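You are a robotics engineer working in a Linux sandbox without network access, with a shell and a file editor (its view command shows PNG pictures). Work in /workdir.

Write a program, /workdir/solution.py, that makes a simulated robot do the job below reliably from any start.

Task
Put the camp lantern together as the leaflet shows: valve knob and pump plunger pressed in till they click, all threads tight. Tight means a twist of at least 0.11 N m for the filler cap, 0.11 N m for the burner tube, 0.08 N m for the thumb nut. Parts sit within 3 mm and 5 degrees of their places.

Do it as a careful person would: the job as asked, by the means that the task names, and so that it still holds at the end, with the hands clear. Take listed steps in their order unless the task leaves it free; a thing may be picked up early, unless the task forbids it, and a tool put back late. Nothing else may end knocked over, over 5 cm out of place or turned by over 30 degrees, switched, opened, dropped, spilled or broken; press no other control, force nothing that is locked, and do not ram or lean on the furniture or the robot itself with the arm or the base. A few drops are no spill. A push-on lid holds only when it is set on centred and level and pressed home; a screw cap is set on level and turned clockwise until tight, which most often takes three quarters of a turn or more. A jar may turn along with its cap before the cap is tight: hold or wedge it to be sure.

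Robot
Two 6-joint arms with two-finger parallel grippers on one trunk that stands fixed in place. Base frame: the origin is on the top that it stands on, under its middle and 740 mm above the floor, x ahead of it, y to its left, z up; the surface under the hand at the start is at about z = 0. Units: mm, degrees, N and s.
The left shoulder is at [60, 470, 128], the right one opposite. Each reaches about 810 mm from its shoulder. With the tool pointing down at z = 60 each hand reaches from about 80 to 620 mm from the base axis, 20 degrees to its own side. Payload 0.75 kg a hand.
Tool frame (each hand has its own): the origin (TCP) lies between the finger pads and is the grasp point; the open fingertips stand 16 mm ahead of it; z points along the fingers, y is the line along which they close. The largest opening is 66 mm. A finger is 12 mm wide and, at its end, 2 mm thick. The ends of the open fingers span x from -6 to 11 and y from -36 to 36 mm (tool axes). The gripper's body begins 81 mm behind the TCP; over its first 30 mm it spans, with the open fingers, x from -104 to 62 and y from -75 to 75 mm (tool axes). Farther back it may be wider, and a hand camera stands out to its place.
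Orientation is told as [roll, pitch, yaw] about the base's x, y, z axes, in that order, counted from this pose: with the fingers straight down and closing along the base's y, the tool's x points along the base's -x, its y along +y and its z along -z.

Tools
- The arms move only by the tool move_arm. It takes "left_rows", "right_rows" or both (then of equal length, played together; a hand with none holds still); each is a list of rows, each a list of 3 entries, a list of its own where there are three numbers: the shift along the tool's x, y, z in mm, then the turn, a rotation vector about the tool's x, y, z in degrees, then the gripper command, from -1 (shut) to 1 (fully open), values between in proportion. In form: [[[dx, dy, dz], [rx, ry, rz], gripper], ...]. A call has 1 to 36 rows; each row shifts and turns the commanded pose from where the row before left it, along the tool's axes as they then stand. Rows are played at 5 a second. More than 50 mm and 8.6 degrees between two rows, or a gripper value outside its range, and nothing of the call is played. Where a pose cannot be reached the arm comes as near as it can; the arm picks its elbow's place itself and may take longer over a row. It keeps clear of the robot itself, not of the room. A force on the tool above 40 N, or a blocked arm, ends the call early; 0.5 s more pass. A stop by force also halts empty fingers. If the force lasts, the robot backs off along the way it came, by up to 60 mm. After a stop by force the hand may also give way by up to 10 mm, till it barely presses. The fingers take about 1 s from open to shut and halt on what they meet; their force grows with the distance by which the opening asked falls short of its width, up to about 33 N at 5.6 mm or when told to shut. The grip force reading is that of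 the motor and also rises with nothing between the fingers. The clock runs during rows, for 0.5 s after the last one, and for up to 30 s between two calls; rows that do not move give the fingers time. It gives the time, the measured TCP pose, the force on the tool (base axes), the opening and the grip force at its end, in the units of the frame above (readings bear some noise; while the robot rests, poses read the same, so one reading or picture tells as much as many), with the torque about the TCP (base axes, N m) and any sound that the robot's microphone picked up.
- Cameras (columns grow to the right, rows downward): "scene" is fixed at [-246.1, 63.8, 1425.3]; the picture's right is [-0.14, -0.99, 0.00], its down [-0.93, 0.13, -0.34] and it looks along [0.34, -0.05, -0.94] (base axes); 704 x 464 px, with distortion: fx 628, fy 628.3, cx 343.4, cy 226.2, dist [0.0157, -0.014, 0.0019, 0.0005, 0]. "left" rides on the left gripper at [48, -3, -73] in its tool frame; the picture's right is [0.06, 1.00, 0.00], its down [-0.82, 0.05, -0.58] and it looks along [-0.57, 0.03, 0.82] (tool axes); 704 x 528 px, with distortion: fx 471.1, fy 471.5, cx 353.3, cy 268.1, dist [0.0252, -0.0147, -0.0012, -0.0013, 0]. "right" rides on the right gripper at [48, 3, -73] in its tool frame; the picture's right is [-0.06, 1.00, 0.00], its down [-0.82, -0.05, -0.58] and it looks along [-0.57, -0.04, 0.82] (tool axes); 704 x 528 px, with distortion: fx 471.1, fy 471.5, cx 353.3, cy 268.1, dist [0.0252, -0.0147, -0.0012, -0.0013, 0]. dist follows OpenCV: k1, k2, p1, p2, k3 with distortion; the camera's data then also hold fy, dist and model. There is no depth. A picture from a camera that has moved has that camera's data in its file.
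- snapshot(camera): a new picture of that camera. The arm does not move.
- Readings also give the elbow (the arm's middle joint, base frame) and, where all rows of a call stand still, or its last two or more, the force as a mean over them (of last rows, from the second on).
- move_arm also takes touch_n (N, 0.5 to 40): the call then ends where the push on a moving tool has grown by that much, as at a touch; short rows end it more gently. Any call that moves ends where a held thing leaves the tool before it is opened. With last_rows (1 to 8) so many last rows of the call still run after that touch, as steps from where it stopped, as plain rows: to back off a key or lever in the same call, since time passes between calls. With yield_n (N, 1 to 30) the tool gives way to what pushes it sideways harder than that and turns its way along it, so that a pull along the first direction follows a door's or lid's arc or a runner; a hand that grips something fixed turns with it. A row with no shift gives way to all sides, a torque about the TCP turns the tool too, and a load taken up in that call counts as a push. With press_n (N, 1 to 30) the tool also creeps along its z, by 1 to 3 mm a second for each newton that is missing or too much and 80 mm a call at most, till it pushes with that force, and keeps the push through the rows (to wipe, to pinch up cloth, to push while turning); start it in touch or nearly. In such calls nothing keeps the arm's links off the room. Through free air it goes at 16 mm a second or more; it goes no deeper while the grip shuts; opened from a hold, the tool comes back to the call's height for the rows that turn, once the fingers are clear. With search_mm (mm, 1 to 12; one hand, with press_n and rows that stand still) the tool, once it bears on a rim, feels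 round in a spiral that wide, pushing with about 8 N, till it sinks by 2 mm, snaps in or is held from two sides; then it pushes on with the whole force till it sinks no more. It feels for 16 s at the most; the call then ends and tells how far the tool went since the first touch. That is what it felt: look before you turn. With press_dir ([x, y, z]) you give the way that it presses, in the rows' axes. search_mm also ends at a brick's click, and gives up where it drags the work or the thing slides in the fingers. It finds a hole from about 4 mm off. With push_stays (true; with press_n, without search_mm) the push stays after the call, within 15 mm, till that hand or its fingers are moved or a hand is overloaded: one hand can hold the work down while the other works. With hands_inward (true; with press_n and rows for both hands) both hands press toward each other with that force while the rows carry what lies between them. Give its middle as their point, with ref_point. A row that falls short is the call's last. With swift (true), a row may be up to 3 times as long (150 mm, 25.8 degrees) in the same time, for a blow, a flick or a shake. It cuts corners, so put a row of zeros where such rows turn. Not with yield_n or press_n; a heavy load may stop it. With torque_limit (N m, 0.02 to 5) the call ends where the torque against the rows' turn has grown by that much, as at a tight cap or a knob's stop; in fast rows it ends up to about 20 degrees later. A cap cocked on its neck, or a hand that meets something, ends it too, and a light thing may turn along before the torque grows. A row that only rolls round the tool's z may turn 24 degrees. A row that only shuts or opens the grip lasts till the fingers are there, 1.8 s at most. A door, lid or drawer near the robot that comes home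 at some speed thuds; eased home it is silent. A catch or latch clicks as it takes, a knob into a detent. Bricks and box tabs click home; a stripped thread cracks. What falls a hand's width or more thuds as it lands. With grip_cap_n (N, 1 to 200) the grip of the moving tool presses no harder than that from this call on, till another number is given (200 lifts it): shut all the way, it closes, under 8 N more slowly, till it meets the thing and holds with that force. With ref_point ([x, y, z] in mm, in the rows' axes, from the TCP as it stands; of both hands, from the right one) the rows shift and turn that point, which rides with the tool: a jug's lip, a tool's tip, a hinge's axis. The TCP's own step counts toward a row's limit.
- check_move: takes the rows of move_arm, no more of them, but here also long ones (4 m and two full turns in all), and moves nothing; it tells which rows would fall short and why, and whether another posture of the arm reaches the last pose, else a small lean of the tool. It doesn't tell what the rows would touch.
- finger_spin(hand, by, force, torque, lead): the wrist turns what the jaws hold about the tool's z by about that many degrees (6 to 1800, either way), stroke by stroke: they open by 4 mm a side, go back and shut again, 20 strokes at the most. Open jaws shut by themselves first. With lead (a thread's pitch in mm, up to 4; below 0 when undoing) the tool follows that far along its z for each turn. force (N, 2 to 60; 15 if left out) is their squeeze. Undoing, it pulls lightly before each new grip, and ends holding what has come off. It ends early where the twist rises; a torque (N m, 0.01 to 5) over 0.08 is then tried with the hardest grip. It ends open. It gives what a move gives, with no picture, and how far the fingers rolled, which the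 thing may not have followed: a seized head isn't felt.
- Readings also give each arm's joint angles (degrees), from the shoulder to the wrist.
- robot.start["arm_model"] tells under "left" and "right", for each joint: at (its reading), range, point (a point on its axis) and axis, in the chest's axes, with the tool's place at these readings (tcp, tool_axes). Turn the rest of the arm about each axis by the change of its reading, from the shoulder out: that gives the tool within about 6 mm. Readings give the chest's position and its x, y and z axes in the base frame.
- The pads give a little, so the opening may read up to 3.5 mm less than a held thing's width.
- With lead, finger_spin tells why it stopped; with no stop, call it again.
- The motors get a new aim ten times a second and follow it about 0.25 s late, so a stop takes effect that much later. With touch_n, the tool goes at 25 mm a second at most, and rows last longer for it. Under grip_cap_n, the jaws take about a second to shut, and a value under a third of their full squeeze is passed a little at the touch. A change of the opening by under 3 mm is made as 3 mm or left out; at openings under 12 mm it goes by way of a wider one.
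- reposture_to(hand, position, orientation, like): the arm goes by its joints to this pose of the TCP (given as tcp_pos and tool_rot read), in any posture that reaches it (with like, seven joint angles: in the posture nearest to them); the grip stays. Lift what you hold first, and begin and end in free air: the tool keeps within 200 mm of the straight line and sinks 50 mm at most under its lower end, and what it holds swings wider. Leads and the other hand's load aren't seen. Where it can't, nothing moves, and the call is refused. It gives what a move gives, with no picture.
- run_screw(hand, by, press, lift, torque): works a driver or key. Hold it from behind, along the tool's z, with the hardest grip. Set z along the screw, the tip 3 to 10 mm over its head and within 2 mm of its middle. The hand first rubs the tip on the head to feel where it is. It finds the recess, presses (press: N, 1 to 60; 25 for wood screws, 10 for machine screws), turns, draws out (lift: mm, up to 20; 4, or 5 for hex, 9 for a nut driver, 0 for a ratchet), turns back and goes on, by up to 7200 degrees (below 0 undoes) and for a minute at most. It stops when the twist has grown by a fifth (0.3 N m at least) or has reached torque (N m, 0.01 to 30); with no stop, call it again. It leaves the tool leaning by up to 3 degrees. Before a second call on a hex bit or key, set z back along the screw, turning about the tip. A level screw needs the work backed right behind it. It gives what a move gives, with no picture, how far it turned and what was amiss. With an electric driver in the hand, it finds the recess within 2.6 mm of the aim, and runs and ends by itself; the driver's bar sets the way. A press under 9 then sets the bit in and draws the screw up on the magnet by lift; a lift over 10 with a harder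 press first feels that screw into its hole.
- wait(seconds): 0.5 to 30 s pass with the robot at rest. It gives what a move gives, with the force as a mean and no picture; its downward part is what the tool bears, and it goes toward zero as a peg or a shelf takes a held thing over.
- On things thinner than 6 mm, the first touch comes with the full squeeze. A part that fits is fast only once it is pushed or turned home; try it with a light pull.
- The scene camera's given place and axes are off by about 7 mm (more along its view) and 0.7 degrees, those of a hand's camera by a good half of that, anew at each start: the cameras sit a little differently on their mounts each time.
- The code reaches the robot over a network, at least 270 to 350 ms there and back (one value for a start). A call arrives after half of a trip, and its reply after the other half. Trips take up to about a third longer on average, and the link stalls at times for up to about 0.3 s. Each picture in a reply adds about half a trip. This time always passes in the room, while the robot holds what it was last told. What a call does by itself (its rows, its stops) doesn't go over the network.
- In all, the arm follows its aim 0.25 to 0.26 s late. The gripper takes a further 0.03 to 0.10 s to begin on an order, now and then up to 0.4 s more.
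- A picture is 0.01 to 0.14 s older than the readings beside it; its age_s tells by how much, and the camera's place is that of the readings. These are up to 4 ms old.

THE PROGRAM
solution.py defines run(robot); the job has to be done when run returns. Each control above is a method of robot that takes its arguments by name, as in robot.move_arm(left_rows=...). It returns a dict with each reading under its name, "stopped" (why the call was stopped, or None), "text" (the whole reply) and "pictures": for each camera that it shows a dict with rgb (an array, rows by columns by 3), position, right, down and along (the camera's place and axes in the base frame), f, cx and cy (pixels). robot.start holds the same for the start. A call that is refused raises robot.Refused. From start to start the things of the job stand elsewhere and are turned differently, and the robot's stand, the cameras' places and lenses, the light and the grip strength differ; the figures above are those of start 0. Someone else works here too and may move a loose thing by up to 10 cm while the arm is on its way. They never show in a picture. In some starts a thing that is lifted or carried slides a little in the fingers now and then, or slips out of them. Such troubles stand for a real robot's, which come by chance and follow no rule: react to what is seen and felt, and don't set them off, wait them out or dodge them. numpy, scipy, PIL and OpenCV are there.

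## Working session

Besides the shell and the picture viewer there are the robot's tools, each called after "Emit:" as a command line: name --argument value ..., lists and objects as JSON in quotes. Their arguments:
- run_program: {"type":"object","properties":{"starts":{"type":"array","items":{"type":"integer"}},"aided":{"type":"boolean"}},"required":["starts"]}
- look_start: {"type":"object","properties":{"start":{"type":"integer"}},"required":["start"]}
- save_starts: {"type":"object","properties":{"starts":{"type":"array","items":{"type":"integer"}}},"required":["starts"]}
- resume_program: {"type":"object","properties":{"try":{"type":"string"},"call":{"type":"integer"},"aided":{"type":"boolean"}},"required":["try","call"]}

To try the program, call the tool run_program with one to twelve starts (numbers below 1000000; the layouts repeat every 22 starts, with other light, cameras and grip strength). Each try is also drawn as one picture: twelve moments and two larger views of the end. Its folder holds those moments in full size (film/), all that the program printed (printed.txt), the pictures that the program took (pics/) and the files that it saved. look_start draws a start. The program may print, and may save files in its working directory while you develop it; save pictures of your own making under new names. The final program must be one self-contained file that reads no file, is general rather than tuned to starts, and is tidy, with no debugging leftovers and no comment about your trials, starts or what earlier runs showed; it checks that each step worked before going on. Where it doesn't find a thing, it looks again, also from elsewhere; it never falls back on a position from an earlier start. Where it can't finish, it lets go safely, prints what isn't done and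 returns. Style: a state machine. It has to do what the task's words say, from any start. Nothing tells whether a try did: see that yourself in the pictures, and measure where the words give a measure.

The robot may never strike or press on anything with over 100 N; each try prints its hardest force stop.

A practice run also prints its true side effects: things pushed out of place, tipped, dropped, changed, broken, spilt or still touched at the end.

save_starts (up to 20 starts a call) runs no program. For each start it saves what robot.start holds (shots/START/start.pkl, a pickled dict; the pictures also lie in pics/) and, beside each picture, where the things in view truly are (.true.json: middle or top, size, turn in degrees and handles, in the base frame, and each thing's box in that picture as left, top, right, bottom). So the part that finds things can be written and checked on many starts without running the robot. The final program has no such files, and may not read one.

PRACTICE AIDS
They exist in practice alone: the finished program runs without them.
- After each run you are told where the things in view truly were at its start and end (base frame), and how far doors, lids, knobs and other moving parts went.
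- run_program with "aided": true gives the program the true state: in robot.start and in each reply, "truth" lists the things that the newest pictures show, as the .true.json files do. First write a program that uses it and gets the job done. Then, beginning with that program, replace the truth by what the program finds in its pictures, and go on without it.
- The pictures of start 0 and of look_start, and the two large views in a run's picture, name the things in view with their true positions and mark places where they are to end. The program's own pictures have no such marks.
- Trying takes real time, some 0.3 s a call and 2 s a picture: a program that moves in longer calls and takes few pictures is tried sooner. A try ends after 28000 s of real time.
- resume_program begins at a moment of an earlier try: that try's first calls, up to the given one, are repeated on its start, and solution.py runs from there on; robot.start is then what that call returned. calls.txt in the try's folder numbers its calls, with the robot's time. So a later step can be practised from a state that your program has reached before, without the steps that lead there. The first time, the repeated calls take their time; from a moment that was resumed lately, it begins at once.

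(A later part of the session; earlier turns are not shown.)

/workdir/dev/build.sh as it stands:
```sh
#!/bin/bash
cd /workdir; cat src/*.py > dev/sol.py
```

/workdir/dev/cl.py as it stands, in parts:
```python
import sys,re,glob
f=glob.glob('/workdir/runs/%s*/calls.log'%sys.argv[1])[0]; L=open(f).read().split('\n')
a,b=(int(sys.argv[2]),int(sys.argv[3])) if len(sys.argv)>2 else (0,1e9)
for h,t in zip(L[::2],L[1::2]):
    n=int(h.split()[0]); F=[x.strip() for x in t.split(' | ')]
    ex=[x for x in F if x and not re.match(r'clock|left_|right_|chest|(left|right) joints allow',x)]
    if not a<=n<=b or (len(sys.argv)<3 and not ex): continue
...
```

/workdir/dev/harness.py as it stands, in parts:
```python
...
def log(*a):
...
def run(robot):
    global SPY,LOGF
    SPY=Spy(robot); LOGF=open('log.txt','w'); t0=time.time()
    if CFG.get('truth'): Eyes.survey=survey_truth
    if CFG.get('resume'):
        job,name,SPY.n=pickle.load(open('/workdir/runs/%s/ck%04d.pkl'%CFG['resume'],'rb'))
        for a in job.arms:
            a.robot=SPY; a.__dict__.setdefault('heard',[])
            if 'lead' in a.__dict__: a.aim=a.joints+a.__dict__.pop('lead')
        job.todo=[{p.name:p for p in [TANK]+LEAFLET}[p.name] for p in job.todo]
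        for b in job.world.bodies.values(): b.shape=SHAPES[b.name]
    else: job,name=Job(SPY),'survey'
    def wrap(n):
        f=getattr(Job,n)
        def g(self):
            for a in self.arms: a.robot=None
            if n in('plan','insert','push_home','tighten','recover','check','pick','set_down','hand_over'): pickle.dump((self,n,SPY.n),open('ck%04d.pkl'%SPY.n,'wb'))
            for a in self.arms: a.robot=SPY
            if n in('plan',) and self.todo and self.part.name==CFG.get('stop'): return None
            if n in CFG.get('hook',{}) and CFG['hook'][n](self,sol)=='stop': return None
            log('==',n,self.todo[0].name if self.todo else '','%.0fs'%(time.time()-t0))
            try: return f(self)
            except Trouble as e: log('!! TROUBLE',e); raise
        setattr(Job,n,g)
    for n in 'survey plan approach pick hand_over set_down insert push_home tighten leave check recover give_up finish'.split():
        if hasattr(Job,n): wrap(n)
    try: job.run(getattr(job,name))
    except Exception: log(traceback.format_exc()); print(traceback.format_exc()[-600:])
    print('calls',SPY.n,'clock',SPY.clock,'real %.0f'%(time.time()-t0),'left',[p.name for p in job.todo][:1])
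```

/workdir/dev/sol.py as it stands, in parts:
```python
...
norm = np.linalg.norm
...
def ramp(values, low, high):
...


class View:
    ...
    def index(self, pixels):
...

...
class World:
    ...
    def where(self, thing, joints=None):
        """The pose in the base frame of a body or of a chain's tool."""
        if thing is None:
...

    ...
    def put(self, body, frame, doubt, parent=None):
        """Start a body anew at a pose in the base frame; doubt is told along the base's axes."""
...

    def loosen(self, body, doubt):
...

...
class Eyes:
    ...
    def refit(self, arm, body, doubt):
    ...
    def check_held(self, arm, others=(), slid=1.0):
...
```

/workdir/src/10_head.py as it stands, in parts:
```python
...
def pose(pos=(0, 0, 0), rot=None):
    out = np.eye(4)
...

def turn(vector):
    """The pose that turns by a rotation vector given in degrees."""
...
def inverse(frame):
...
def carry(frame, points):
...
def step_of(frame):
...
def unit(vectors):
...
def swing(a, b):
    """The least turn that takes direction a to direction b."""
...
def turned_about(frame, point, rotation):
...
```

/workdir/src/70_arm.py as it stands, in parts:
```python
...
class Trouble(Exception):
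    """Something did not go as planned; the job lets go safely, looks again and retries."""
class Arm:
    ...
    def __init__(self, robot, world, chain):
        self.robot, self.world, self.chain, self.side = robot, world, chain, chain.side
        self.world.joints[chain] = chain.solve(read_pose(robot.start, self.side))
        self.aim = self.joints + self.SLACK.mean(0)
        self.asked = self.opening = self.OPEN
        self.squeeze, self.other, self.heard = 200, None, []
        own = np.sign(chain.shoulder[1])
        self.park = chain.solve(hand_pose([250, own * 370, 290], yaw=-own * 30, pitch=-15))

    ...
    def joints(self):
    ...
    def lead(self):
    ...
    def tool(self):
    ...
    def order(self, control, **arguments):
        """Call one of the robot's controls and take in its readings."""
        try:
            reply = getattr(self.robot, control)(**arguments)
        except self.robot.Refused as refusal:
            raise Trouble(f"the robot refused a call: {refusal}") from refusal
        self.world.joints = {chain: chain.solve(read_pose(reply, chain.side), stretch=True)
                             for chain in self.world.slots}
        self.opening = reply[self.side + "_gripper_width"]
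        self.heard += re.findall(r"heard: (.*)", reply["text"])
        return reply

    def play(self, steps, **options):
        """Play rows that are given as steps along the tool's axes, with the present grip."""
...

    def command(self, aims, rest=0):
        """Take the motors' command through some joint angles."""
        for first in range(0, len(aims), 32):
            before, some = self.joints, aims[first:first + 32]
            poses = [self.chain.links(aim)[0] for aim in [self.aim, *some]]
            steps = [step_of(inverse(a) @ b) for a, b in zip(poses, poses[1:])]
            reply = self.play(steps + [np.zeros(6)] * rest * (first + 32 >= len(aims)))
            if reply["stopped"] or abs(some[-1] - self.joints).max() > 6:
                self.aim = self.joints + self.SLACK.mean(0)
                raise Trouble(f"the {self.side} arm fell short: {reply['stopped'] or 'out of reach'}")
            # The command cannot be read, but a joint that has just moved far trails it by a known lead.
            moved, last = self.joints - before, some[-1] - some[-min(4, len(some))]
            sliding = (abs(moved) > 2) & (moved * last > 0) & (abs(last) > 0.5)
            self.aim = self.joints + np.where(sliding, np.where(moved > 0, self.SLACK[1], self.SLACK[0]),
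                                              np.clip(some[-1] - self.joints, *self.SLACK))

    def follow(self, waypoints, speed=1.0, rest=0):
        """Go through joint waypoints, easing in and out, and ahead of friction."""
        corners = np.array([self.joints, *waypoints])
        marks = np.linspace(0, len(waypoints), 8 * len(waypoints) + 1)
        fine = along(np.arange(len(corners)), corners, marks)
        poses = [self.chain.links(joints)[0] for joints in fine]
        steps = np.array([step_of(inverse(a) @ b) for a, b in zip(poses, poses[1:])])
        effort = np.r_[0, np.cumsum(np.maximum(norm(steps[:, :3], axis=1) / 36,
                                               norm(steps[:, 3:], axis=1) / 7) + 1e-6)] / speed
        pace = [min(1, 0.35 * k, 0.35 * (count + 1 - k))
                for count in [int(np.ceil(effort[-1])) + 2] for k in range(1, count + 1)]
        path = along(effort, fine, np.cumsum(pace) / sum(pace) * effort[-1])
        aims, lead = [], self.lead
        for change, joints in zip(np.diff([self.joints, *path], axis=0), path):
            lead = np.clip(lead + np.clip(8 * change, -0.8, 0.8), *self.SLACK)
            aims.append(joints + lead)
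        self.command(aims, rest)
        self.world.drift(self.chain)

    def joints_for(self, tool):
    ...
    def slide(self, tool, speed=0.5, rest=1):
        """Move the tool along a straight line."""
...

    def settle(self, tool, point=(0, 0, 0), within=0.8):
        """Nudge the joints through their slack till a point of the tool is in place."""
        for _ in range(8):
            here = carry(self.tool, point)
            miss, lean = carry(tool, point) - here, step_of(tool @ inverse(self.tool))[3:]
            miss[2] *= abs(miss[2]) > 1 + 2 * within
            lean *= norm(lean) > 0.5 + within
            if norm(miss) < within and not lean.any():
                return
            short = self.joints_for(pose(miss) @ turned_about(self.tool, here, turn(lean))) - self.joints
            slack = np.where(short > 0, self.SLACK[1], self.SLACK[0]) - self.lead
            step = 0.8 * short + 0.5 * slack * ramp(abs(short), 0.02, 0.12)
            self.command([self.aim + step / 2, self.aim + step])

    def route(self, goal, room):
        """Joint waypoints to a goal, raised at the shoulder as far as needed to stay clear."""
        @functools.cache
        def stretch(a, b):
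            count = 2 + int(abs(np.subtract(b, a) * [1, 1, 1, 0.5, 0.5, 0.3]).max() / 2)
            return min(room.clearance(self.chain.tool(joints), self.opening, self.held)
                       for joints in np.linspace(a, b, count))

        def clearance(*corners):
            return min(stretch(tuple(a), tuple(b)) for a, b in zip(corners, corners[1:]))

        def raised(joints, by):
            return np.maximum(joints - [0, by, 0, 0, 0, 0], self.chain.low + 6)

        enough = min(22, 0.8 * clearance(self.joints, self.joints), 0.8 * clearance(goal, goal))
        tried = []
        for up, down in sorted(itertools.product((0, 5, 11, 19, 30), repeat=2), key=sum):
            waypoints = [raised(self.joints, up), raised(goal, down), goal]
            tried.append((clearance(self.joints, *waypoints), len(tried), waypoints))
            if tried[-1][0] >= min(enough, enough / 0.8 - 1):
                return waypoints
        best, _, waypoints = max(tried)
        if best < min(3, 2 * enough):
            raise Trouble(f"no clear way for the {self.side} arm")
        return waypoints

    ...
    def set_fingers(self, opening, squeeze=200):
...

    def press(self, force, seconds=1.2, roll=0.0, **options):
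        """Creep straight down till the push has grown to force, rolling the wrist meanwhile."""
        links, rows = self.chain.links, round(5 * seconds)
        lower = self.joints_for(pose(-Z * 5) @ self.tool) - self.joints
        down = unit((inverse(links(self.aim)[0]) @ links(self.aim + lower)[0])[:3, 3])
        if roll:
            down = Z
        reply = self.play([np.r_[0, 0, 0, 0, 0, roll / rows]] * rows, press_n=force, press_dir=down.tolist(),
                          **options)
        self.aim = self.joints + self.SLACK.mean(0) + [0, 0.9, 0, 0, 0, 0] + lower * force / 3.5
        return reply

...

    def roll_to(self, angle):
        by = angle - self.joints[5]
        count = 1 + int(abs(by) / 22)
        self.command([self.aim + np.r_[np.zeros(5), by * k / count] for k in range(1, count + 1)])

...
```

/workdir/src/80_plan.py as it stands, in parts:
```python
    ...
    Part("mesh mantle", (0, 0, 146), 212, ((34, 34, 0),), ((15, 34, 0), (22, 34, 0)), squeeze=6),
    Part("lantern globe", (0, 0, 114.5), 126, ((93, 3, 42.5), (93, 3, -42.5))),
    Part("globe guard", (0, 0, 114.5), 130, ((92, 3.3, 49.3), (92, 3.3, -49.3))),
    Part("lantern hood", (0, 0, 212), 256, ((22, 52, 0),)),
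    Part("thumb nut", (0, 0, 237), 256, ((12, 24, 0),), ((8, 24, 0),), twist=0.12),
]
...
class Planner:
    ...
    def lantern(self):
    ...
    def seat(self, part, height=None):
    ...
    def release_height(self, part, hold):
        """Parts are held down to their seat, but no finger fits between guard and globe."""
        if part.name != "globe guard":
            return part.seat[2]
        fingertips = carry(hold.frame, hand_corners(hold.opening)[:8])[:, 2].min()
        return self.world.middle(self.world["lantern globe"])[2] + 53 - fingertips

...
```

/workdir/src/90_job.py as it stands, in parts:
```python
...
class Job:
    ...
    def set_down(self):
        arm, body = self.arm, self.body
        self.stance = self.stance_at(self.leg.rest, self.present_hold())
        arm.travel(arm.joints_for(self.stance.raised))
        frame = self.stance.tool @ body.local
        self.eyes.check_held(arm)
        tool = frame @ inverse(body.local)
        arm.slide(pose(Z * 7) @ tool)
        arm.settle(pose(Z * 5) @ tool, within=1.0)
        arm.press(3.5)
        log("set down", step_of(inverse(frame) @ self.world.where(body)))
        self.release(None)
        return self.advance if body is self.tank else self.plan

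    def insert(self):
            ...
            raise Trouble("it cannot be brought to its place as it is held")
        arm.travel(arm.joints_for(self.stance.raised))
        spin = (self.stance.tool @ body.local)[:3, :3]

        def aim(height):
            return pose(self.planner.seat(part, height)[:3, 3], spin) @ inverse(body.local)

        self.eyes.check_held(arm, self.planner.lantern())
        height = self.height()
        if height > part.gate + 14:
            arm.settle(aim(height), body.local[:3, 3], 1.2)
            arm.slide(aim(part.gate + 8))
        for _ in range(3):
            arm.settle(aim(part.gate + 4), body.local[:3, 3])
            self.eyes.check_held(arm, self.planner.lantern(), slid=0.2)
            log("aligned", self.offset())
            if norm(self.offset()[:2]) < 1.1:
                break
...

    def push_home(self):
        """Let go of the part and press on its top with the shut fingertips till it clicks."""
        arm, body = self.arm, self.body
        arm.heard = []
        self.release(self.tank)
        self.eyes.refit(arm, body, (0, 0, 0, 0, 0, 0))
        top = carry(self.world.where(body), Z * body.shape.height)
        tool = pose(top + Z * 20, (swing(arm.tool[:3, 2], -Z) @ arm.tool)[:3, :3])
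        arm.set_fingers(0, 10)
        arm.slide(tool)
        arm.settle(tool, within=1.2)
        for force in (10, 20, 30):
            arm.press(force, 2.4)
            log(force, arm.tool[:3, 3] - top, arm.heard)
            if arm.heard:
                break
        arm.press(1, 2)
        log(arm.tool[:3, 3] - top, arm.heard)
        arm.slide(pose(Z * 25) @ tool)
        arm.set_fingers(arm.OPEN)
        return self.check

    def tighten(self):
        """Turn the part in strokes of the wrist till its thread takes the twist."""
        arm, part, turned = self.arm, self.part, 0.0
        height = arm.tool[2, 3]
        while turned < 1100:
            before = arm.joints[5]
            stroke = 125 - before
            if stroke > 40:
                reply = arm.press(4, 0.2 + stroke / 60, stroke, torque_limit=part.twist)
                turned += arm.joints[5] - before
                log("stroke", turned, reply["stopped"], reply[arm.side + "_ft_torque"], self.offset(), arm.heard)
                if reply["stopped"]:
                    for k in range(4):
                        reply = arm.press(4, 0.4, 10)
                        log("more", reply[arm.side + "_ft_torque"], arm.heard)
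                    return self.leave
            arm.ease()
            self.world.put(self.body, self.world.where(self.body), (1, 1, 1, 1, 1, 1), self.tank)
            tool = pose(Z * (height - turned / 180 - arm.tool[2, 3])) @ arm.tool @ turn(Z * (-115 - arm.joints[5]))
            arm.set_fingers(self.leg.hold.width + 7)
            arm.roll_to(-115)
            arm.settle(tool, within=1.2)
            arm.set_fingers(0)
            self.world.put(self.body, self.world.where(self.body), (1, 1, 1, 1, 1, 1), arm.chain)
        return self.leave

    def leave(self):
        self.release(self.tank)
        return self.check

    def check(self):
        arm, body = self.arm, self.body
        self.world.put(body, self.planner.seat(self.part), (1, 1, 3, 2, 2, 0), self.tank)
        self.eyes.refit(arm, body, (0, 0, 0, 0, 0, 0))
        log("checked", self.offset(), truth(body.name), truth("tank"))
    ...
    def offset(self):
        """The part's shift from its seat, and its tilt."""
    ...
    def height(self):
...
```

```bash
cd /workdir; cat $(ls -d runs/* | tail -1)/log.txt | grep -v ' held ' | cut -c1-170
```

```text
 129   250s == push_home valve knob 0s
 134   258s refit valve knob (0.86 1.00)
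 138   270s 10 [2.6 7.5 14.4] ()
 139   273s 20 [4.6 12.9 6.9] ()
 140   276s 30 [2.2 9.0 -5.2] ()
 141   279s [1.1 8.2 -5.5] ()
 143   284s == check valve knob 39s
 144   284s refit valve knob (0.01 1.00)
 144   284s checked [-2.5 4.2 4.7 0.8] [338.0, -120.0] z[70.0, 90.0] y69.0 t180 [305.0, -94.0] z[0.0, 140.0] y18.0 t0
 144   284s == plan filler cap 41s
 145   289s == approach filler cap 44s
 147   292s refit filler cap (0.80 1.00)
 147   292s == pick filler cap 48s
 156   306s gripped 28.80 [0.3 -0.0 1.5 -0.2 0.5 -0.7]
 158   308s == set_down filler cap 63s
 165   321s set down [-1.0 -0.7 -0.1 0.4 -0.2 0.2]
 169   329s == plan filler cap 85s
 170   333s == approach filler cap 88s
 172   337s refit filler cap (0.90 1.00)
 172   337s == pick filler cap 93s
 178   347s gripped 28.20 [0.9 -0.8 1.6 0.3 0.0 0.0]
 180   349s == insert filler cap 105s
 184   356s aligned [0.0 -0.6 18.5 0.6]
 185   359s pressed [0.1 -0.7 10.9 0.6]
 186   374s searched [1.3 1.7 0.9 0.6]
 186   374s inserted [1.3 1.7 0.9 0.6]
 186   374s == tighten filler cap 142s
 187   377s stroke 112.07 None (-0.33 -0.05 0.09) [1.1 -0.6 -0.1 0.8] ()
 194   396s stroke 350.58 None (0.00 -0.04 0.02) [2.4 3.0 -1.8 2.8] ()
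 199   410s stroke 589.08 None (-0.52 0.23 0.08) [-3.5 0.4 -3.9 2.3] ()
 205   423s stroke 710.22 stopped in row 12 (right hand): the torque grew by the amount asked; the commanded pose is now the measured one (0.17 -0.15 -0.23) [1.8 3.1 -5.3
 206   424s more (-0.39 0.03 0.81) ()
 207   426s more (-0.45 -0.03 0.41) ()
 208   427s more (-0.35 -0.28 0.32) ()
 209   428s more (-0.51 -0.06 0.56) ()
 209   428s == leave filler cap 212s
 213   435s == check filler cap 219s
 214   435s refit filler cap (0.76 1.00)
 214   435s checked [-0.3 1.8 -0.0 0.1] [255.0, -109.0] z[70.0, 89.0] y36.0 t0 [307.0, -96.0] z[0.0, 140.0] y14.0 t0
 214   435s == plan steel collar 220s
 215   440s == approach steel collar 224s
 217   444s refit steel collar (0.73 0.93)
 217   444s == pick steel collar 230s
 226   459s gripped 55.20 [0.5 -0.1 0.9 0.4 0.0 -0.2]
 228   461s == insert steel collar 246s
 241   484s aligned [-0.1 1.6 10.2 0.9]
 244   487s aligned [-0.4 -0.9 11.8 0.2]
 245   490s pressed [0.3 -0.3 4.3 0.2]
 246   501s searched [4.9 -4.3 -8.6 2.9]
 246   501s inserted [4.9 -4.3 -8.6 2.9]
 246   501s == leave steel collar 303s
 250   507s == check steel collar 310s
 251   507s refit steel collar (0.78 0.76)
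 251   507s checked [0.0 0.6 -0.4 0.9] [307.0, -97.0] z[70.0, 112.0] y91.0 t0 [307.0, -96.0] z[0.0, 140.0] y14.0 t0
 251   507s == plan burner pan 311s
 252   513s == approach burner pan 316s
 254   516s refit burner pan (0.65 0.74)
 254   516s == pick burner pan 320s
 262   529s gripped 27.20 [-0.4 -1.5 1.5 -0.1 0.2 -0.4]
 264   531s == insert burner pan 335s
 268   539s aligned [0.0 0.3 30.5 0.8]
 269   542s pressed [1.4 2.1 28.7 0.5]
 270   550s searched [0.3 -2.1 1.3 1.3]
 270   550s inserted [0.3 -2.1 1.3 1.3]
 270   550s == leave burner pan 366s
 274   558s == check burner pan 374s
 275   558s refit burner pan (0.67 0.72)
 275   558s checked [-0.3 -0.6 0.7 0.3] [306.0, -97.0] z[112.0, 126.0] y-46.0 t0 [307.0, -96.0] z[0.0, 140.0] y14.0 t0
 275   558s == plan burner tube 376s
 276   563s == approach burner tube 379s
 278   567s refit burner tube (0.77 1.00)
 278   567s == pick burner tube 383s
 283   576s gripped 12.80 [0.4 -0.1 1.0 -0.2 -0.3 0.1]
 285   578s == set_down burner tube 395s
 291   590s set down [5.4 3.3 -0.1 0.6 -0.7 0.5]
 295   597s == plan burner tube 417s
 296   601s == approach burner tube 420s
 298   606s refit burner tube (0.83 1.00)
 298   606s == pick burner tube 424s
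 303   614s gripped 12.60 [-0.3 0.2 -0.4 -0.0 0.5 0.6]
 305   617s == insert burner tube 434s
 315   631s aligned [-0.4 -0.8 18.8 0.9]
 316   634s pressed [0.7 0.3 10.9 1.0]
 317   636s inserted [1.1 1.1 3.6 1.4]
 317   636s == tighten burner tube 460s
 318   639s stroke 108.82 None (-0.21 0.12 0.05) [0.9 1.5 3.2 0.9] ()
 323   653s stroke 347.52 None (-0.09 -0.14 0.04) [0.4 0.3 2.1 2.0] ()
 330   669s stroke 587.58 None (0.20 0.06 0.01) [1.0 1.5 0.9 3.8] ()
 337   685s stroke 825.96 None (0.02 -0.11 0.07) [4.3 2.4 0.8 4.3] ()
 343   700s stroke 1064.99 None (-0.41 0.33 0.06) [2.4 6.1 -0.3 7.0] ()
 352   721s stroke 1304.58 None (-0.28 0.31 0.20) [2.4 3.6 -7.1 7.3] ()
 356   729s == leave burner tube 611s
 360   738s == check burner tube 620s
 361   738s refit burner tube (0.76 0.98)
 361   738s checked [1.4 -3.5 -2.1 0.2] [308.0, -102.0] z[126.0, 256.0] y-145.0 t0 [308.0, -102.0] z[0.0, 140.0] y12.0 t0
 361   738s == plan mesh mantle 622s
 362   741s == approach mesh mantle 624s
 364   746s refit mesh mantle (0.93 1.00)
 364   746s == pick mesh mantle 630s
 377   765s gripped 33.40 [1.6 -0.7 1.4 -0.3 0.5 0.5]
 379   768s == insert mesh mantle 649s
 387   781s aligned [0.4 0.2 71.5 0.4]
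 388   784s pressed [0.8 -0.2 65.1 0.7]
 389   797s .2, 6.4, 0.0, 93.2, 8.2, 66.5, -30.1] | right_elbow: [116.9, -397.1, 419.9] | right joints allow a turn about the tool's z of: [200.0, -140.0] | the right too
 389   797s searched [2.4 -2.1 -5.4 2.1]
 389   797s inserted [2.4 -2.1 -5.4 2.1]
 389   797s == leave mesh mantle 701s
 393   806s == check mesh mantle 710s
 394   806s refit mesh mantle (0.68 0.87)
 394   806s checked [0.7 -1.7 0.2 0.1] [308.0, -102.0] z[146.0, 191.0] y-85.0 t0 [308.0, -102.0] z[0.0, 140.0] y12.0 t0
 394   806s == plan lantern globe 712s
 394   806s == approach lantern globe 712s
 396   810s refit lantern globe (0.62 0.63)
 396   810s == pick lantern globe 716s
 402   820s gripped 2.80 [0.1 -1.0 -0.4 -0.1 -0.3 0.4]
 404   822s == insert lantern globe 729s
 413   839s aligned [-0.8 -0.2 14.9 0.4]
 414   842s pressed [0.6 1.8 9.3 0.5]
 415   860s .5, 0.0, 89.7, 7.7, 73.4, -32.2] | right_elbow: [101.8, -404.1, 423.8] | right joints allow a turn about the tool's z of: [200.0, -140.0] | the right tool wen
 415   860s searched [4.4 12.4 -1.2 3.4]
 415   860s inserted [4.4 12.4 -1.2 3.4]
 415   860s == leave lantern globe 794s
 419   868s == check lantern globe 805s
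 420   868s refit lantern globe (0.59 0.48)
 420   868s checked [2.1 2.3 1.1 0.6] [311.0, -102.0] z[116.0, 218.0] y-116.0 t1 [309.0, -101.0] z[0.0, 143.0] y12.0 t1
 420   868s == plan globe guard 807s
 420   868s == approach globe guard 807s
 422   873s refit globe guard (0.73 0.55)
 422   873s == pick globe guard 814s
 433   889s gripped 2.00 [-0.7 -0.1 0.3 0.1 1.0 -0.3]
 435   892s == insert globe guard 831s
 444   908s aligned [-0.7 -2.3 19.6 0.3]
 450   916s aligned [-0.2 0.5 19.8 0.7]
 451   919s inserted [0.2 -1.1 20.7 0.2]
 451   919s == leave globe guard 868s
 455   927s == check globe guard 875s
 456   927s refit globe guard (0.68 0.41)
 456   927s checked [-1.5 -1.2 2.4 0.5] [306.0, -103.0] z[116.0, 210.0] y-21.0 t0 [309.0, -102.0] z[0.0, 140.0] y12.0 t0
 456   927s == plan lantern hood 876s
 456   927s == approach lantern hood 876s
 458   932s refit lantern hood (0.73 0.81)
 458   932s == pick lantern hood 881s
 467   946s gripped 50.00 [-0.5 -0.5 1.7 -0.2 1.0 0.4]
 469   948s == insert lantern hood 897s
 477   962s aligned [-0.2 -0.8 49.9 0.5]
 478   964s pressed [0.6 0.5 36.3 1.2]
 480   969s inserted [0.5 -1.1 5.4 1.6]
 480   969s == leave lantern hood 930s
 484   978s == check lantern hood 940s
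 485   978s refit lantern hood (0.73 0.79)
 485   978s checked [0.7 0.4 4.0 0.1] [309.0, -101.0] z[216.0, 241.0] y-114.0 t0 [308.0, -102.0] z[0.0, 140.0] y12.0 t0
 485   978s == plan thumb nut 942s
 486   982s == approach thumb nut 946s
 488   986s refit thumb nut (0.57 1.00)
 488   986s == pick thumb nut 950s
 492   994s gripped 22.80 [0.3 -0.4 0.6 -0.0 0.1 0.0]
 494   996s == set_down thumb nut 960s
 500  1014s set down [-0.1 0.3 2.4 -0.2 -0.5 0.5]
 504  1022s == plan thumb nut 990s
 505  1027s == approach thumb nut 994s
 507  1032s refit thumb nut (0.77 1.00)
 507  1032s == pick thumb nut 1000s
 517  1047s gripped 22.20 [-0.0 -0.1 1.6 0.1 0.2 -0.3]
 519  1049s == insert thumb nut 1016s
 530  1067s aligned [0.5 -0.1 20.1 0.3]
 531  1070s pressed [0.7 -0.1 15.5 0.2]
 532  1072s inserted [0.5 -0.8 12.6 0.5]
 532  1072s == tighten thumb nut 1053s
 533  1075s stroke 94.97 None (-0.15 0.19 0.10) [0.7 -0.0 12.8 0.7] ()
 540  1093s stroke 334.11 None (0.20 -0.30 0.02) [1.9 -2.6 13.2 3.7] ()
 545  1107s stroke 573.05 None (0.29 -0.31 0.05) [-4.0 -1.9 12.6 3.4] ()
 556  1129s stroke 813.44 None (0.21 -0.09 0.03) [-2.1 -8.9 9.6 2.6] ()
 562  1145s stroke 1052.88 None (0.31 -0.27 -0.03) [-0.7 1.8 7.7 6.1] ()
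 568  1161s stroke 1292.30 None (0.25 -0.35 0.00) [-11.8 -1.3 6.0 5.2] ()
 580  1179s == leave thumb nut 1332s
 584  1187s == check thumb nut 1347s
 585  1187s refit thumb nut (0.39 0.72)
 585  1187s checked [-3.0 -0.5 -0.4 4.9] [303.0, -102.0] z[246.0, 271.0] y-144.0 t0 [303.0, -102.0] z[0.0, 140.0] y17.0 t0
 585  1187s == plan  1348s
 585  1187s == finish  1348s
```

View /workdir/runs/016_start5/film.png

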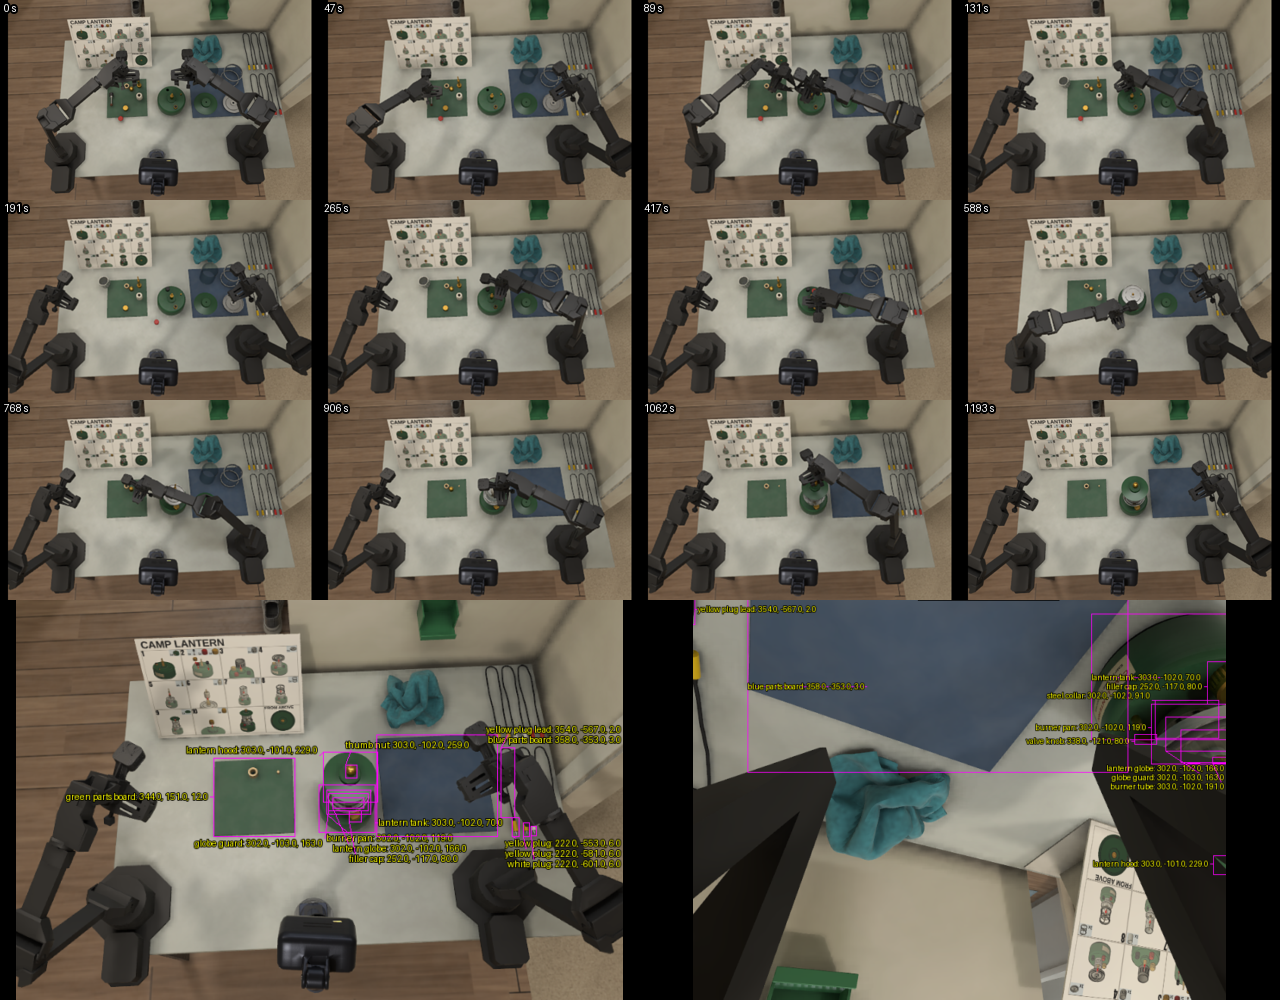

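```bash
cd /workdir; python dev/cl.py 016 130 143 | cut -c1-250; python dev/cl.py 016 | cut -c1-30,150-520 | head -30
```

```text
130  right_rows: 1  [323.1 -147.0 91.2] [50.7 16.5 0.0 94.6 0.2 70.5 -19.6] [3.66 2.39 12.5] [-0.2 0.16 -0.02] 24.4 
131  right_rows: 3  [323.0 -146.8 91.3] [50.7 16.5 0.0 94.6 0.2 70.5 -19.6] [-0.8 -0.76 -0.56] [0.07 -0.2 0.0] 38.2 
132  right_rows: 5  [320.1 -148.3 103.0] [50.9 16.3 0.0 92.5 0.3 74.5 -19.6] [0.5 -0.1 -7.2] [0.18 -0.19 0.07] 38.2 
133  right_rows: 3  [320.0 -148.0 103.4] [50.9 16.3 0.0 92.5 0.3 74.5 -19.5] [-1.42 -1.55 -0.87] [0.07 -0.14 0.05] 66.0 
134 snapshot camera: right      
135  right_rows: 3 grip_cap_n: 10 [322.3 -149.2 103.5] [50.6 16.3 0.0 92.4 0.2 74.5 -19.6] [0.21 -0.56 -0.28] [0.08 -0.03 0.04] 24.4 
136  right_rows: 4 grip_cap_n: 10 [323.2 -147.9 108.4] [50.6 15.6 0.0 92.5 0.3 74.0 -19.8] [10.0 8.5 -2.4] [-0.28 0.22 -0.01] 24.4 
137  right_rows: 2 grip_cap_n: 10 [322.8 -146.5 113.8] [50.7 15.1 0.0 92.1 0.4 74.4 -19.4] [2.9 -1.4 -7.6] [0.18 -0.19 -0.01] 24.2 
138  right_rows: 12 grip_cap_n: 10 press_n: 10  [325.5 -139.4 106.1] [51.0 14.8 0.0 94.0 0.5 69.5 -19.4] [8.24 7.23 7.71] [-0.24 0.05 0.04] 24.2 
139  right_rows: 12 grip_cap_n: 10 press_n: 20  [327.6 -134.1 98.4] [51.2 14.7 0.0 95.9 0.7 65.1 -19.4] [8.54 9.27 20.71] [-0.23 -0.05 0.03] 25.2 
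140  right_rows: 12 grip_cap_n: 10 press_n: 30  [325.2 -138.0 86.3] [51.1 14.8 0.0 98.2 0.7 62.8 -19.5] [6.16 5.8 31.93] [-0.46 0.58 0.08] 24.6 
141  right_rows: 10 grip_cap_n: 10 press_n: 1  [324.0 -138.7 86.2] [51.1 15.7 0.0 96.8 0.8 65.3 -19.4] [-0.18 -1.38 7.66] [0.23 -0.22 0.0] 24.6 
142  right_rows: 6 grip_cap_n: 10 [321.4 -148.9 132.3] [50.5 14.5 0.0 89.3 0.7 79.1 -20.2] [-1.2 0.6 -6.7] [0.25 -0.12 -0.07] 24.6 
143  right_rows: 3  [321.4 -148.8 132.7] [50.5 14.5 0.0 89.3 0.7 79.2 -20.2] [-1.17 -0.45 -0.82] [0.07 -0.18 0.0] 66.0 
186  right_rows: 10  press_n: ight tool went since the first touch: [1.2, 1.7, -3.7]', 'stopped in row 10 (right hand): it sank and bears again, or is held from two sides; the commanded pose is now the measured one']
205  right_rows: 21  press_n: opped in row 12 (right hand): the torque grew by the amount asked; the commanded pose is now the measured one']
246  left_rows: 10 grip_cap_n:08] 55.2 ['the left tool went since the first touch: [2.5, -2.0, -8.3]', 'stopped in row 10 (left hand): it sank and bears again, or is held from two sides; the commanded pose is now the measured one']
270  right_rows: 10  press_n: ight tool went since the first touch: [-1.2, -4.4, -27.5]', 'stopped in row 10 (right hand): it sank and bears again, or is held from two sides; the commanded pose is now the measured one']
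389  right_rows: 10 grip_cap_n 33.6 ['the right tool went since the first touch: [-0.2, -0.5, -3.6]']
415  right_rows: 10  press_n: right tool went since the first touch: [2.1, 4.7, -0.9]']
```

```bash
cd /workdir
python - <<'EOF'
s=open('src/70_arm.py').read()
s=s.replace('''        self.heard += re.findall(r"heard: (.*)", reply["text"])
''','''        self.heard += re.findall(r"heard: (.*)", reply["text"])
        if "commanded pose is now the measured one" in reply["text"]:
            self.aim = self.joints
''')
a=s.index('    def command(self'); b=s.index('    def follow(self')
s=s[:a]+'''    def command(self, aims, rest=0):
        """Take the motors' command through some joint angles."""
        for first in range(0, len(aims), 32):
            before, some = self.joints, aims[first:first + 32]
            poses = [self.chain.links(aim)[0] for aim in [self.aim, *some]]
            steps = [step_of(inverse(a) @ b) for a, b in zip(poses, poses[1:])]
            self.aim = some[-1]
            reply = self.play(steps + [np.zeros(6)] * rest * (first + 32 >= len(aims)))
            if reply["stopped"] or abs(self.lead).max() > 7:
                self.aim, self.touching = self.joints + np.clip(self.lead, *self.SLACK), False
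                raise Trouble(f"the {self.side} arm fell short: {reply['stopped'] or 'out of reach'}")
            if not self.touching:
                # The command cannot be read, but a joint that has just moved far trails it by a known lead.
                moved, last = self.joints - before, some[-1] - some[-min(4, len(some))]
                sliding = (abs(moved) > 2) & (moved * last > 0) & (abs(last) > 0.5)
                self.aim = self.joints + np.where(sliding, np.where(moved > 0, self.SLACK[1], self.SLACK[0]),
                                                  np.clip(self.lead, *self.SLACK))

'''+s[b:]
a=s.index('    def settle(self'); b=s.index('    def route(self')
s=s[:a]+'''    def settle(self, tool, point=(0, 0, 0), within=0.8, tries=8):
        """Nudge the joints through their slack till a point of the tool is in place."""
        for _ in range(tries):
            here = carry(self.tool, point)
            miss, lean = carry(tool, point) - here, step_of(tool @ inverse(self.tool))[3:]
            miss[2] *= abs(miss[2]) > 1 + 2 * within and not self.touching
            lean *= norm(lean) > 0.5 + within and not self.touching
            if norm(miss) < within and not lean.any():
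                return
            short = self.joints_for(pose(miss) @ turned_about(self.tool, here, turn(lean))) - self.joints
            slack = np.where(short > 0, self.SLACK[1], self.SLACK[0]) - self.lead
            step = short if self.touching else 0.8 * short + 0.5 * slack * ramp(abs(short), 0.02, 0.12)
            self.command([self.aim + step / 2, self.aim + step])

'''+s[b:]
a=s.index('    def press(self'); b=s.index('    def roll_to(self')
s=s[:a]+'''    def lower(self, tool, speed=0.1):
        """Slide to a pose on which the hand may come to bear; the soft joints keep the push small."""
        self.touching = True
        self.slide(tool, speed)

    def press(self, force, seconds=1.6, roll=0.0, **options):
        """Creep straight down till the push has grown to force, rolling the wrist meanwhile."""
        links, rows = self.chain.links, round(5 * seconds)
        lower = self.joints_for(pose(-Z * 5) @ self.tool) - self.joints
        down = Z if roll else unit((inverse(links(self.aim)[0]) @ links(self.aim + lower)[0])[:3, 3])
        self.aim, self.touching = None, True
        reply = self.play([np.r_[0, 0, 0, 0, 0, roll / rows]] * rows, press_n=force, press_dir=down.tolist(),
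                          **options)
        if self.aim is None:
            self.aim = self.joints + self.SLACK.mean(0) + [0, 0.9, 0, 0, 0, 0] + lower * force / 3.5
        return reply

    def ease(self):
        """Take back the push that stays after bearing on something."""
        if self.touching:
            self.command([self.joints + self.SLACK.mean(0)])
        self.touching = False

'''+s[b:]
s=s.replace("self.squeeze, self.other, self.heard = 200, None, []","self.squeeze, self.other, self.heard, self.touching = 200, None, [], False")
open('src/70_arm.py','w').write(s)
s=open('src/80_plan.py').read()
s=s.replace("(0, 0, 114.5), 126","(0, 0, 116), 121").replace("(0, 0, 114.5), 130, ((92, 3.3, 49.3), (92, 3.3, -49.3))","(0, 0, 116), 124, ((95, 3.3, 49.3), (95, 3.3, -49.3))").replace("(0, 0, 212), 256","(0, 0, 216), 256").replace("(0, 0, 237), 256","(0, 0, 241), 256")
s=s.replace('["lantern globe"])[2] + 53','["lantern globe"])[2] + 52.5')
open('src/80_plan.py','w').write(s)
s=open('src/90_job.py').read()
s=s.replace('''        arm.slide(pose(Z * 7) @ tool)
        arm.settle(pose(Z * 5) @ tool, within=1.0)
        arm.press(3.5)
''','''        arm.slide(pose(Z * 7) @ tool)
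        arm.settle(pose(Z * 5) @ tool, within=1.5)
        arm.lower(pose(-Z * 4) @ tool)
''')
a=s.index('        height = self.height()\n'); b=s.index('    def push_home(self')
s=s[:a]+'''        end, tip = self.planner.release_height(part, hold), body.local[:3, 3]
        start = max(part.gate, end) + 4
        if self.height() > start + 10:
            arm.settle(aim(self.height()), tip, 1.5)
            arm.slide(aim(start + 4))
        for attempt in range(5):
            for _ in range(3):
                arm.settle(aim(start), tip)
                self.eyes.check_held(arm, self.planner.lantern(), slid=0.2)
                log("aligned", self.offset())
                if norm(self.offset()[:2]) < 1.1:
                    break
            if end > part.gate:
                arm.slide(aim(end), 0.1)
                return self.leave
            arm.lower(aim(part.gate - 9))
            log("lowered", self.offset())
            for _ in range(3):
                if self.height() > part.gate - 3:
                    arm.settle(aim(part.gate), tip, 0.3, tries=1)
                    log("nudged", self.offset())
            if self.height() > part.gate - 3 and attempt >= 2:
                log(arm.press(6, 2, search_mm=3)["text"][-200:])
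            if self.height() < part.gate - 3:
                break
            arm.ease()
            arm.slide(aim(start + 2), 0.2)
        else:
            raise Trouble("it does not go on")
        if part.gate - 9 > end - 4:
            arm.lower(aim(end + (0 if part.twist else -4)), 0.2)
        log("inserted", self.offset())
        return self.push_home if part.clicks else self.tighten if part.twist else self.leave

'''+s[b:]
s=s.replace('''        arm.set_fingers(0, 10)
        arm.slide(tool)
        arm.settle(tool, within=1.2)
''','''        arm.slide(pose(Z * 6) @ tool)
        arm.set_fingers(0, 10)
        arm.settle(tool, within=1.2)
''').replace("        arm.slide(pose(Z * 25) @ tool)","        arm.ease()\n        arm.slide(pose(Z * 25) @ tool)")
a=s.index('    def tighten(self'); b=s.index('    def leave(self')
s=s[:a]+'''    def tighten(self):
        """Turn the part in strokes of the wrist till its thread takes the twist."""
        arm, part, turned = self.arm, self.part, 0.0
        while turned < 4000:
            before = arm.joints[5]
            stroke = 150 - before
            if stroke > 40:
                reply = arm.press(3, 0.2 + stroke / 75, stroke, torque_limit=part.twist)
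                turned += arm.joints[5] - before
                log("stroke", turned, reply["stopped"], reply[arm.side + "_ft_torque"], self.offset(), arm.heard)
                if reply["stopped"]:
                    for k in range(4):
                        reply = arm.press(3, 0.4, 10)
                        log("more", reply[arm.side + "_ft_torque"], arm.heard)
                    return self.leave
            self.regrip()
        return self.leave

    def regrip(self):
        """Open the fingers, roll the wrist back and take hold of a threaded part anew."""
        arm, body, hold = self.arm, self.body, self.leg.hold
        arm.ease()
        self.world.loosen(self.tank, (1.5, 1.5, 0, 0, 0, 1))
        self.world.put(body, self.planner.seat(self.part, self.part.seat[2] + 2), (0.3, 0.3, 2, 0.5, 0.5, 0), self.tank)
        arm.set_fingers(hold.width + 8)
        arm.roll_to(-150)
        self.eyes.refit(arm, body, np.zeros(6))
        log("regrip", self.offset(), truth(body.name), truth("tank"))
        level = (swing(arm.tool[:3, 2], -Z) @ arm.tool)[:3, :3]
        arm.settle(pose(self.world.where(body)[:3, 3] + Z * hold.frame[2, 3], level), within=1.0)
        arm.set_fingers(0)
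        self.world.put(body, self.world.where(body), (1, 1, 1, 1, 1, 1), arm.chain)

'''+s[b:]
open('src/90_job.py','w').write(s)
h=open('dev/harness.py').read()
h=h.replace("a.__dict__.setdefault('heard',[])","a.__dict__.setdefault('heard',[]); a.__dict__.setdefault('touching',True if name=='tighten' else False)")
open('dev/harness.py','w').write(h)
EOF
dev/build.sh; cat > dev/cfg.py <<'EOF'
truth=1
resume=('016_start5',317)
def h(job,sol):
    import numpy as np
    from sol import log,truth
    arm=job.arm; S=arm.robot
    def rep(tag,r):
        S.snapshot(camera='right'); log(tag,'j6 %.0f'%arm.joints[5],'Tz',r['right_ft_torque'][2],r.get('right_mean force'),'z',arm.tool[2,3],truth('burner tube'),S.truth['tank']['yaw'],r['stopped'] or '',arm.heard,r['right_grip_force'])
    for by in (110,300,300,300):
        rep('s',arm.press(3,.2+by/75,by)); job.regrip()
    rep('s',arm.press(3,1.4,80))
    for k in range(22): rep('t',arm.press(3,.2,10))
    return 'stop'
hook={'tighten':h}
EOF
```

```text
(no output)
```

Emit:
resume_program --try "016_start5" --call 188 --aided true

```text
start 5: the program ran to its end; ended at 389 s after 7 calls; force stops 0; side effects: camp cap is still touched; picture: runs/017_start5/film.png
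truly, at the start (base frame, mm): lantern tank middle [305.0, -91.0, 70.0], turned 19.0 degrees; steel collar middle [436.0, 272.0, 25.0], turned -146.0 degrees; burner pan middle [283.0, -428.0, 13.0], turned -90.0 degrees; mesh mantle middle [340.0, 80.0, 29.0], turned -90.0 degrees; lantern globe middle [445.0, -305.0, 56.0], turned -164.0 degrees; globe guard middle [428.0, -428.0, 53.0], turned -90.0 degrees; lantern hood middle [290.0, -280.0, 19.0], turned -90.0 degrees; filler cap middle [281.0, 157.0, 16.0], turned 98.0 degrees; valve knob middle [225.0, 184.0, 13.0], turned -11.0 degrees; pump plunger middle [336.0, 235.0, 16.0], turned -180.0 degrees; burner tube middle [410.0, 80.0, 71.0], turned -90.0 degrees; thumb nut middle [392.0, 124.0, 19.0], turned 81.0 degrees; green parts board middle [345.0, 150.0, 12.0], turned -90.0 degrees; blue parts board middle [358.0, -353.0, 3.0], turned -90.0 degrees; lantern leaflet middle [629.0, 213.0, 133.0], turned -91.0 degrees; teal t-shirt middle [619.0, -313.0, 30.0], its own corners (two of the hem, then the upper outer ends) [[627.0, -351.0, 4.0], [572.0, -338.0, 1.0], [615.0, -250.0, 1.0], [685.0, -375.0, 1.0]], the middle of its top edge [661.0, -315.0, 3.0], 20% lying open
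truly, at the end (base frame, mm): lantern tank middle [304.0, -94.0, 70.0], turned 18.0 degrees; steel collar middle [436.0, 272.0, 25.0], turned -146.0 degrees; burner pan middle [283.0, -428.0, 13.0], turned -90.0 degrees; mesh mantle middle [340.0, 80.0, 29.0], turned -90.0 degrees; lantern globe middle [445.0, -305.0, 56.0], turned -164.0 degrees; globe guard middle [428.0, -428.0, 53.0], turned -90.0 degrees; lantern hood middle [290.0, -280.0, 19.0], turned -90.0 degrees; filler cap middle [254.0, -111.0, 85.0], turned -164.0 degrees; pump plunger middle [355.0, -78.0, 53.0], turned 21.0 degrees; burner tube middle [410.0, 80.0, 71.0], turned -90.0 degrees; thumb nut middle [392.0, 124.0, 19.0], turned 81.0 degrees; blue parts board middle [358.0, -353.0, 3.0], turned -90.0 degrees; green parts board middle [345.0, 150.0, 12.0], turned -90.0 degrees; teal t-shirt middle [619.0, -313.0, 30.0], its own corners (two of the hem, then the upper outer ends) [[627.0, -351.0, 4.0], [572.0, -338.0, 1.0], [615.0, -250.0, 1.0], [685.0, -375.0, 1.0]], the middle of its top edge [661.0, -315.0, 3.0], 20% lying open
burner tube: the robot refused a call: row 1 steps farther than a row can; nothing moved
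calls 324 clock 387.4 real 16 left ['burner tube']
```

```bash
cd /workdir; head -5 runs/016_start5/calls.txt | cut -c1-150; tail -3 runs/016_start5/calls.txt | cut -c1-150; cat $(ls -d runs/* | tail -1)/log.txt | grep -v ' held ' | cut -c1-170
```

```text
1 0.2 s snapshot
2 0.9 s snapshot
3 4.0 s move_arm
4 4.3 s snapshot
5 7.7 s move_arm
584 1186.6 s move_arm
585 1187.0 s snapshot
586 1193.2 s move_arm
 319   380s s j6 175 Tz 0.09 None z 87.70 [410.0, 80.0] z[6.0, 136.0] y-90.0 t0 18.00  () 31.20
 323   387s refit burner tube (0.00 0)
 323   387s regrip [0.0 0.0 2.0 0.0] [410.0, 80.0] z[6.0, 136.0] y-90.0 t0 [304.0, -94.0] z[0.0, 140.0] y18.0 t0
 324   387s == recover burner tube 16s
```

Emit:
resume_program --try "016_start5" --call 317 --aided true

```text
start 5: the program ran to its end; ended at 752 s after 86 calls; force stops 0; side effects: camp burner is still touched; picture: runs/018_start5/film.png
truly, at the start (base frame, mm): lantern tank middle [305.0, -91.0, 70.0], turned 19.0 degrees; steel collar middle [436.0, 272.0, 25.0], turned -146.0 degrees; burner pan middle [283.0, -428.0, 13.0], turned -90.0 degrees; mesh mantle middle [340.0, 80.0, 29.0], turned -90.0 degrees; lantern globe middle [445.0, -305.0, 56.0], turned -164.0 degrees; globe guard middle [428.0, -428.0, 53.0], turned -90.0 degrees; lantern hood middle [290.0, -280.0, 19.0], turned -90.0 degrees; filler cap middle [281.0, 157.0, 16.0], turned 98.0 degrees; valve knob middle [225.0, 184.0, 13.0], turned -11.0 degrees; pump plunger middle [336.0, 235.0, 16.0], turned -180.0 degrees; burner tube middle [410.0, 80.0, 71.0], turned -90.0 degrees; thumb nut middle [392.0, 124.0, 19.0], turned 81.0 degrees; green parts board middle [345.0, 150.0, 12.0], turned -90.0 degrees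; blue parts board middle [358.0, -353.0, 3.0], turned -90.0 degrees; lantern leaflet middle [629.0, 213.0, 133.0], turned -91.0 degrees; teal t-shirt middle [619.0, -313.0, 30.0], its own corners (two of the hem, then the upper outer ends) [[627.0, -351.0, 4.0], [572.0, -338.0, 1.0], [615.0, -250.0, 1.0], [685.0, -375.0, 1.0]], the middle of its top edge [661.0, -315.0, 3.0], 20% lying open
truly, at the end (base frame, mm): lantern tank middle [302.0, -99.0, 70.0], turned 18.0 degrees; steel collar middle [302.0, -99.0, 91.0], turned 95.0 degrees; burner pan middle [302.0, -98.0, 119.0], turned -42.0 degrees; mesh mantle middle [339.0, 81.0, 29.0], turned -90.0 degrees; lantern globe middle [445.0, -305.0, 56.0], turned -164.0 degrees; globe guard middle [428.0, -428.0, 53.0], turned -90.0 degrees; lantern hood middle [290.0, -280.0, 19.0], turned -90.0 degrees; filler cap middle [252.0, -115.0, 80.0], turned 40.0 degrees; burner tube middle [302.0, -99.0, 191.0], turned -143.0 degrees; thumb nut middle [391.0, 125.0, 19.0], turned 81.0 degrees; green parts board middle [344.0, 151.0, 12.0], turned -90.0 degrees; blue parts board middle [358.0, -353.0, 3.0], turned -90.0 degrees; teal t-shirt middle [619.0, -313.0, 30.0], its own corners (two of the hem, then the upper outer ends) [[627.0, -351.0, 4.0], [572.0, -338.0, 1.0], [615.0, -250.0, 1.0], [685.0, -375.0, 1.0]], the middle of its top edge [661.0, -315.0, 3.0], 20% lying open
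calls 403 clock 751.1 real 188 left ['burner tube']
```

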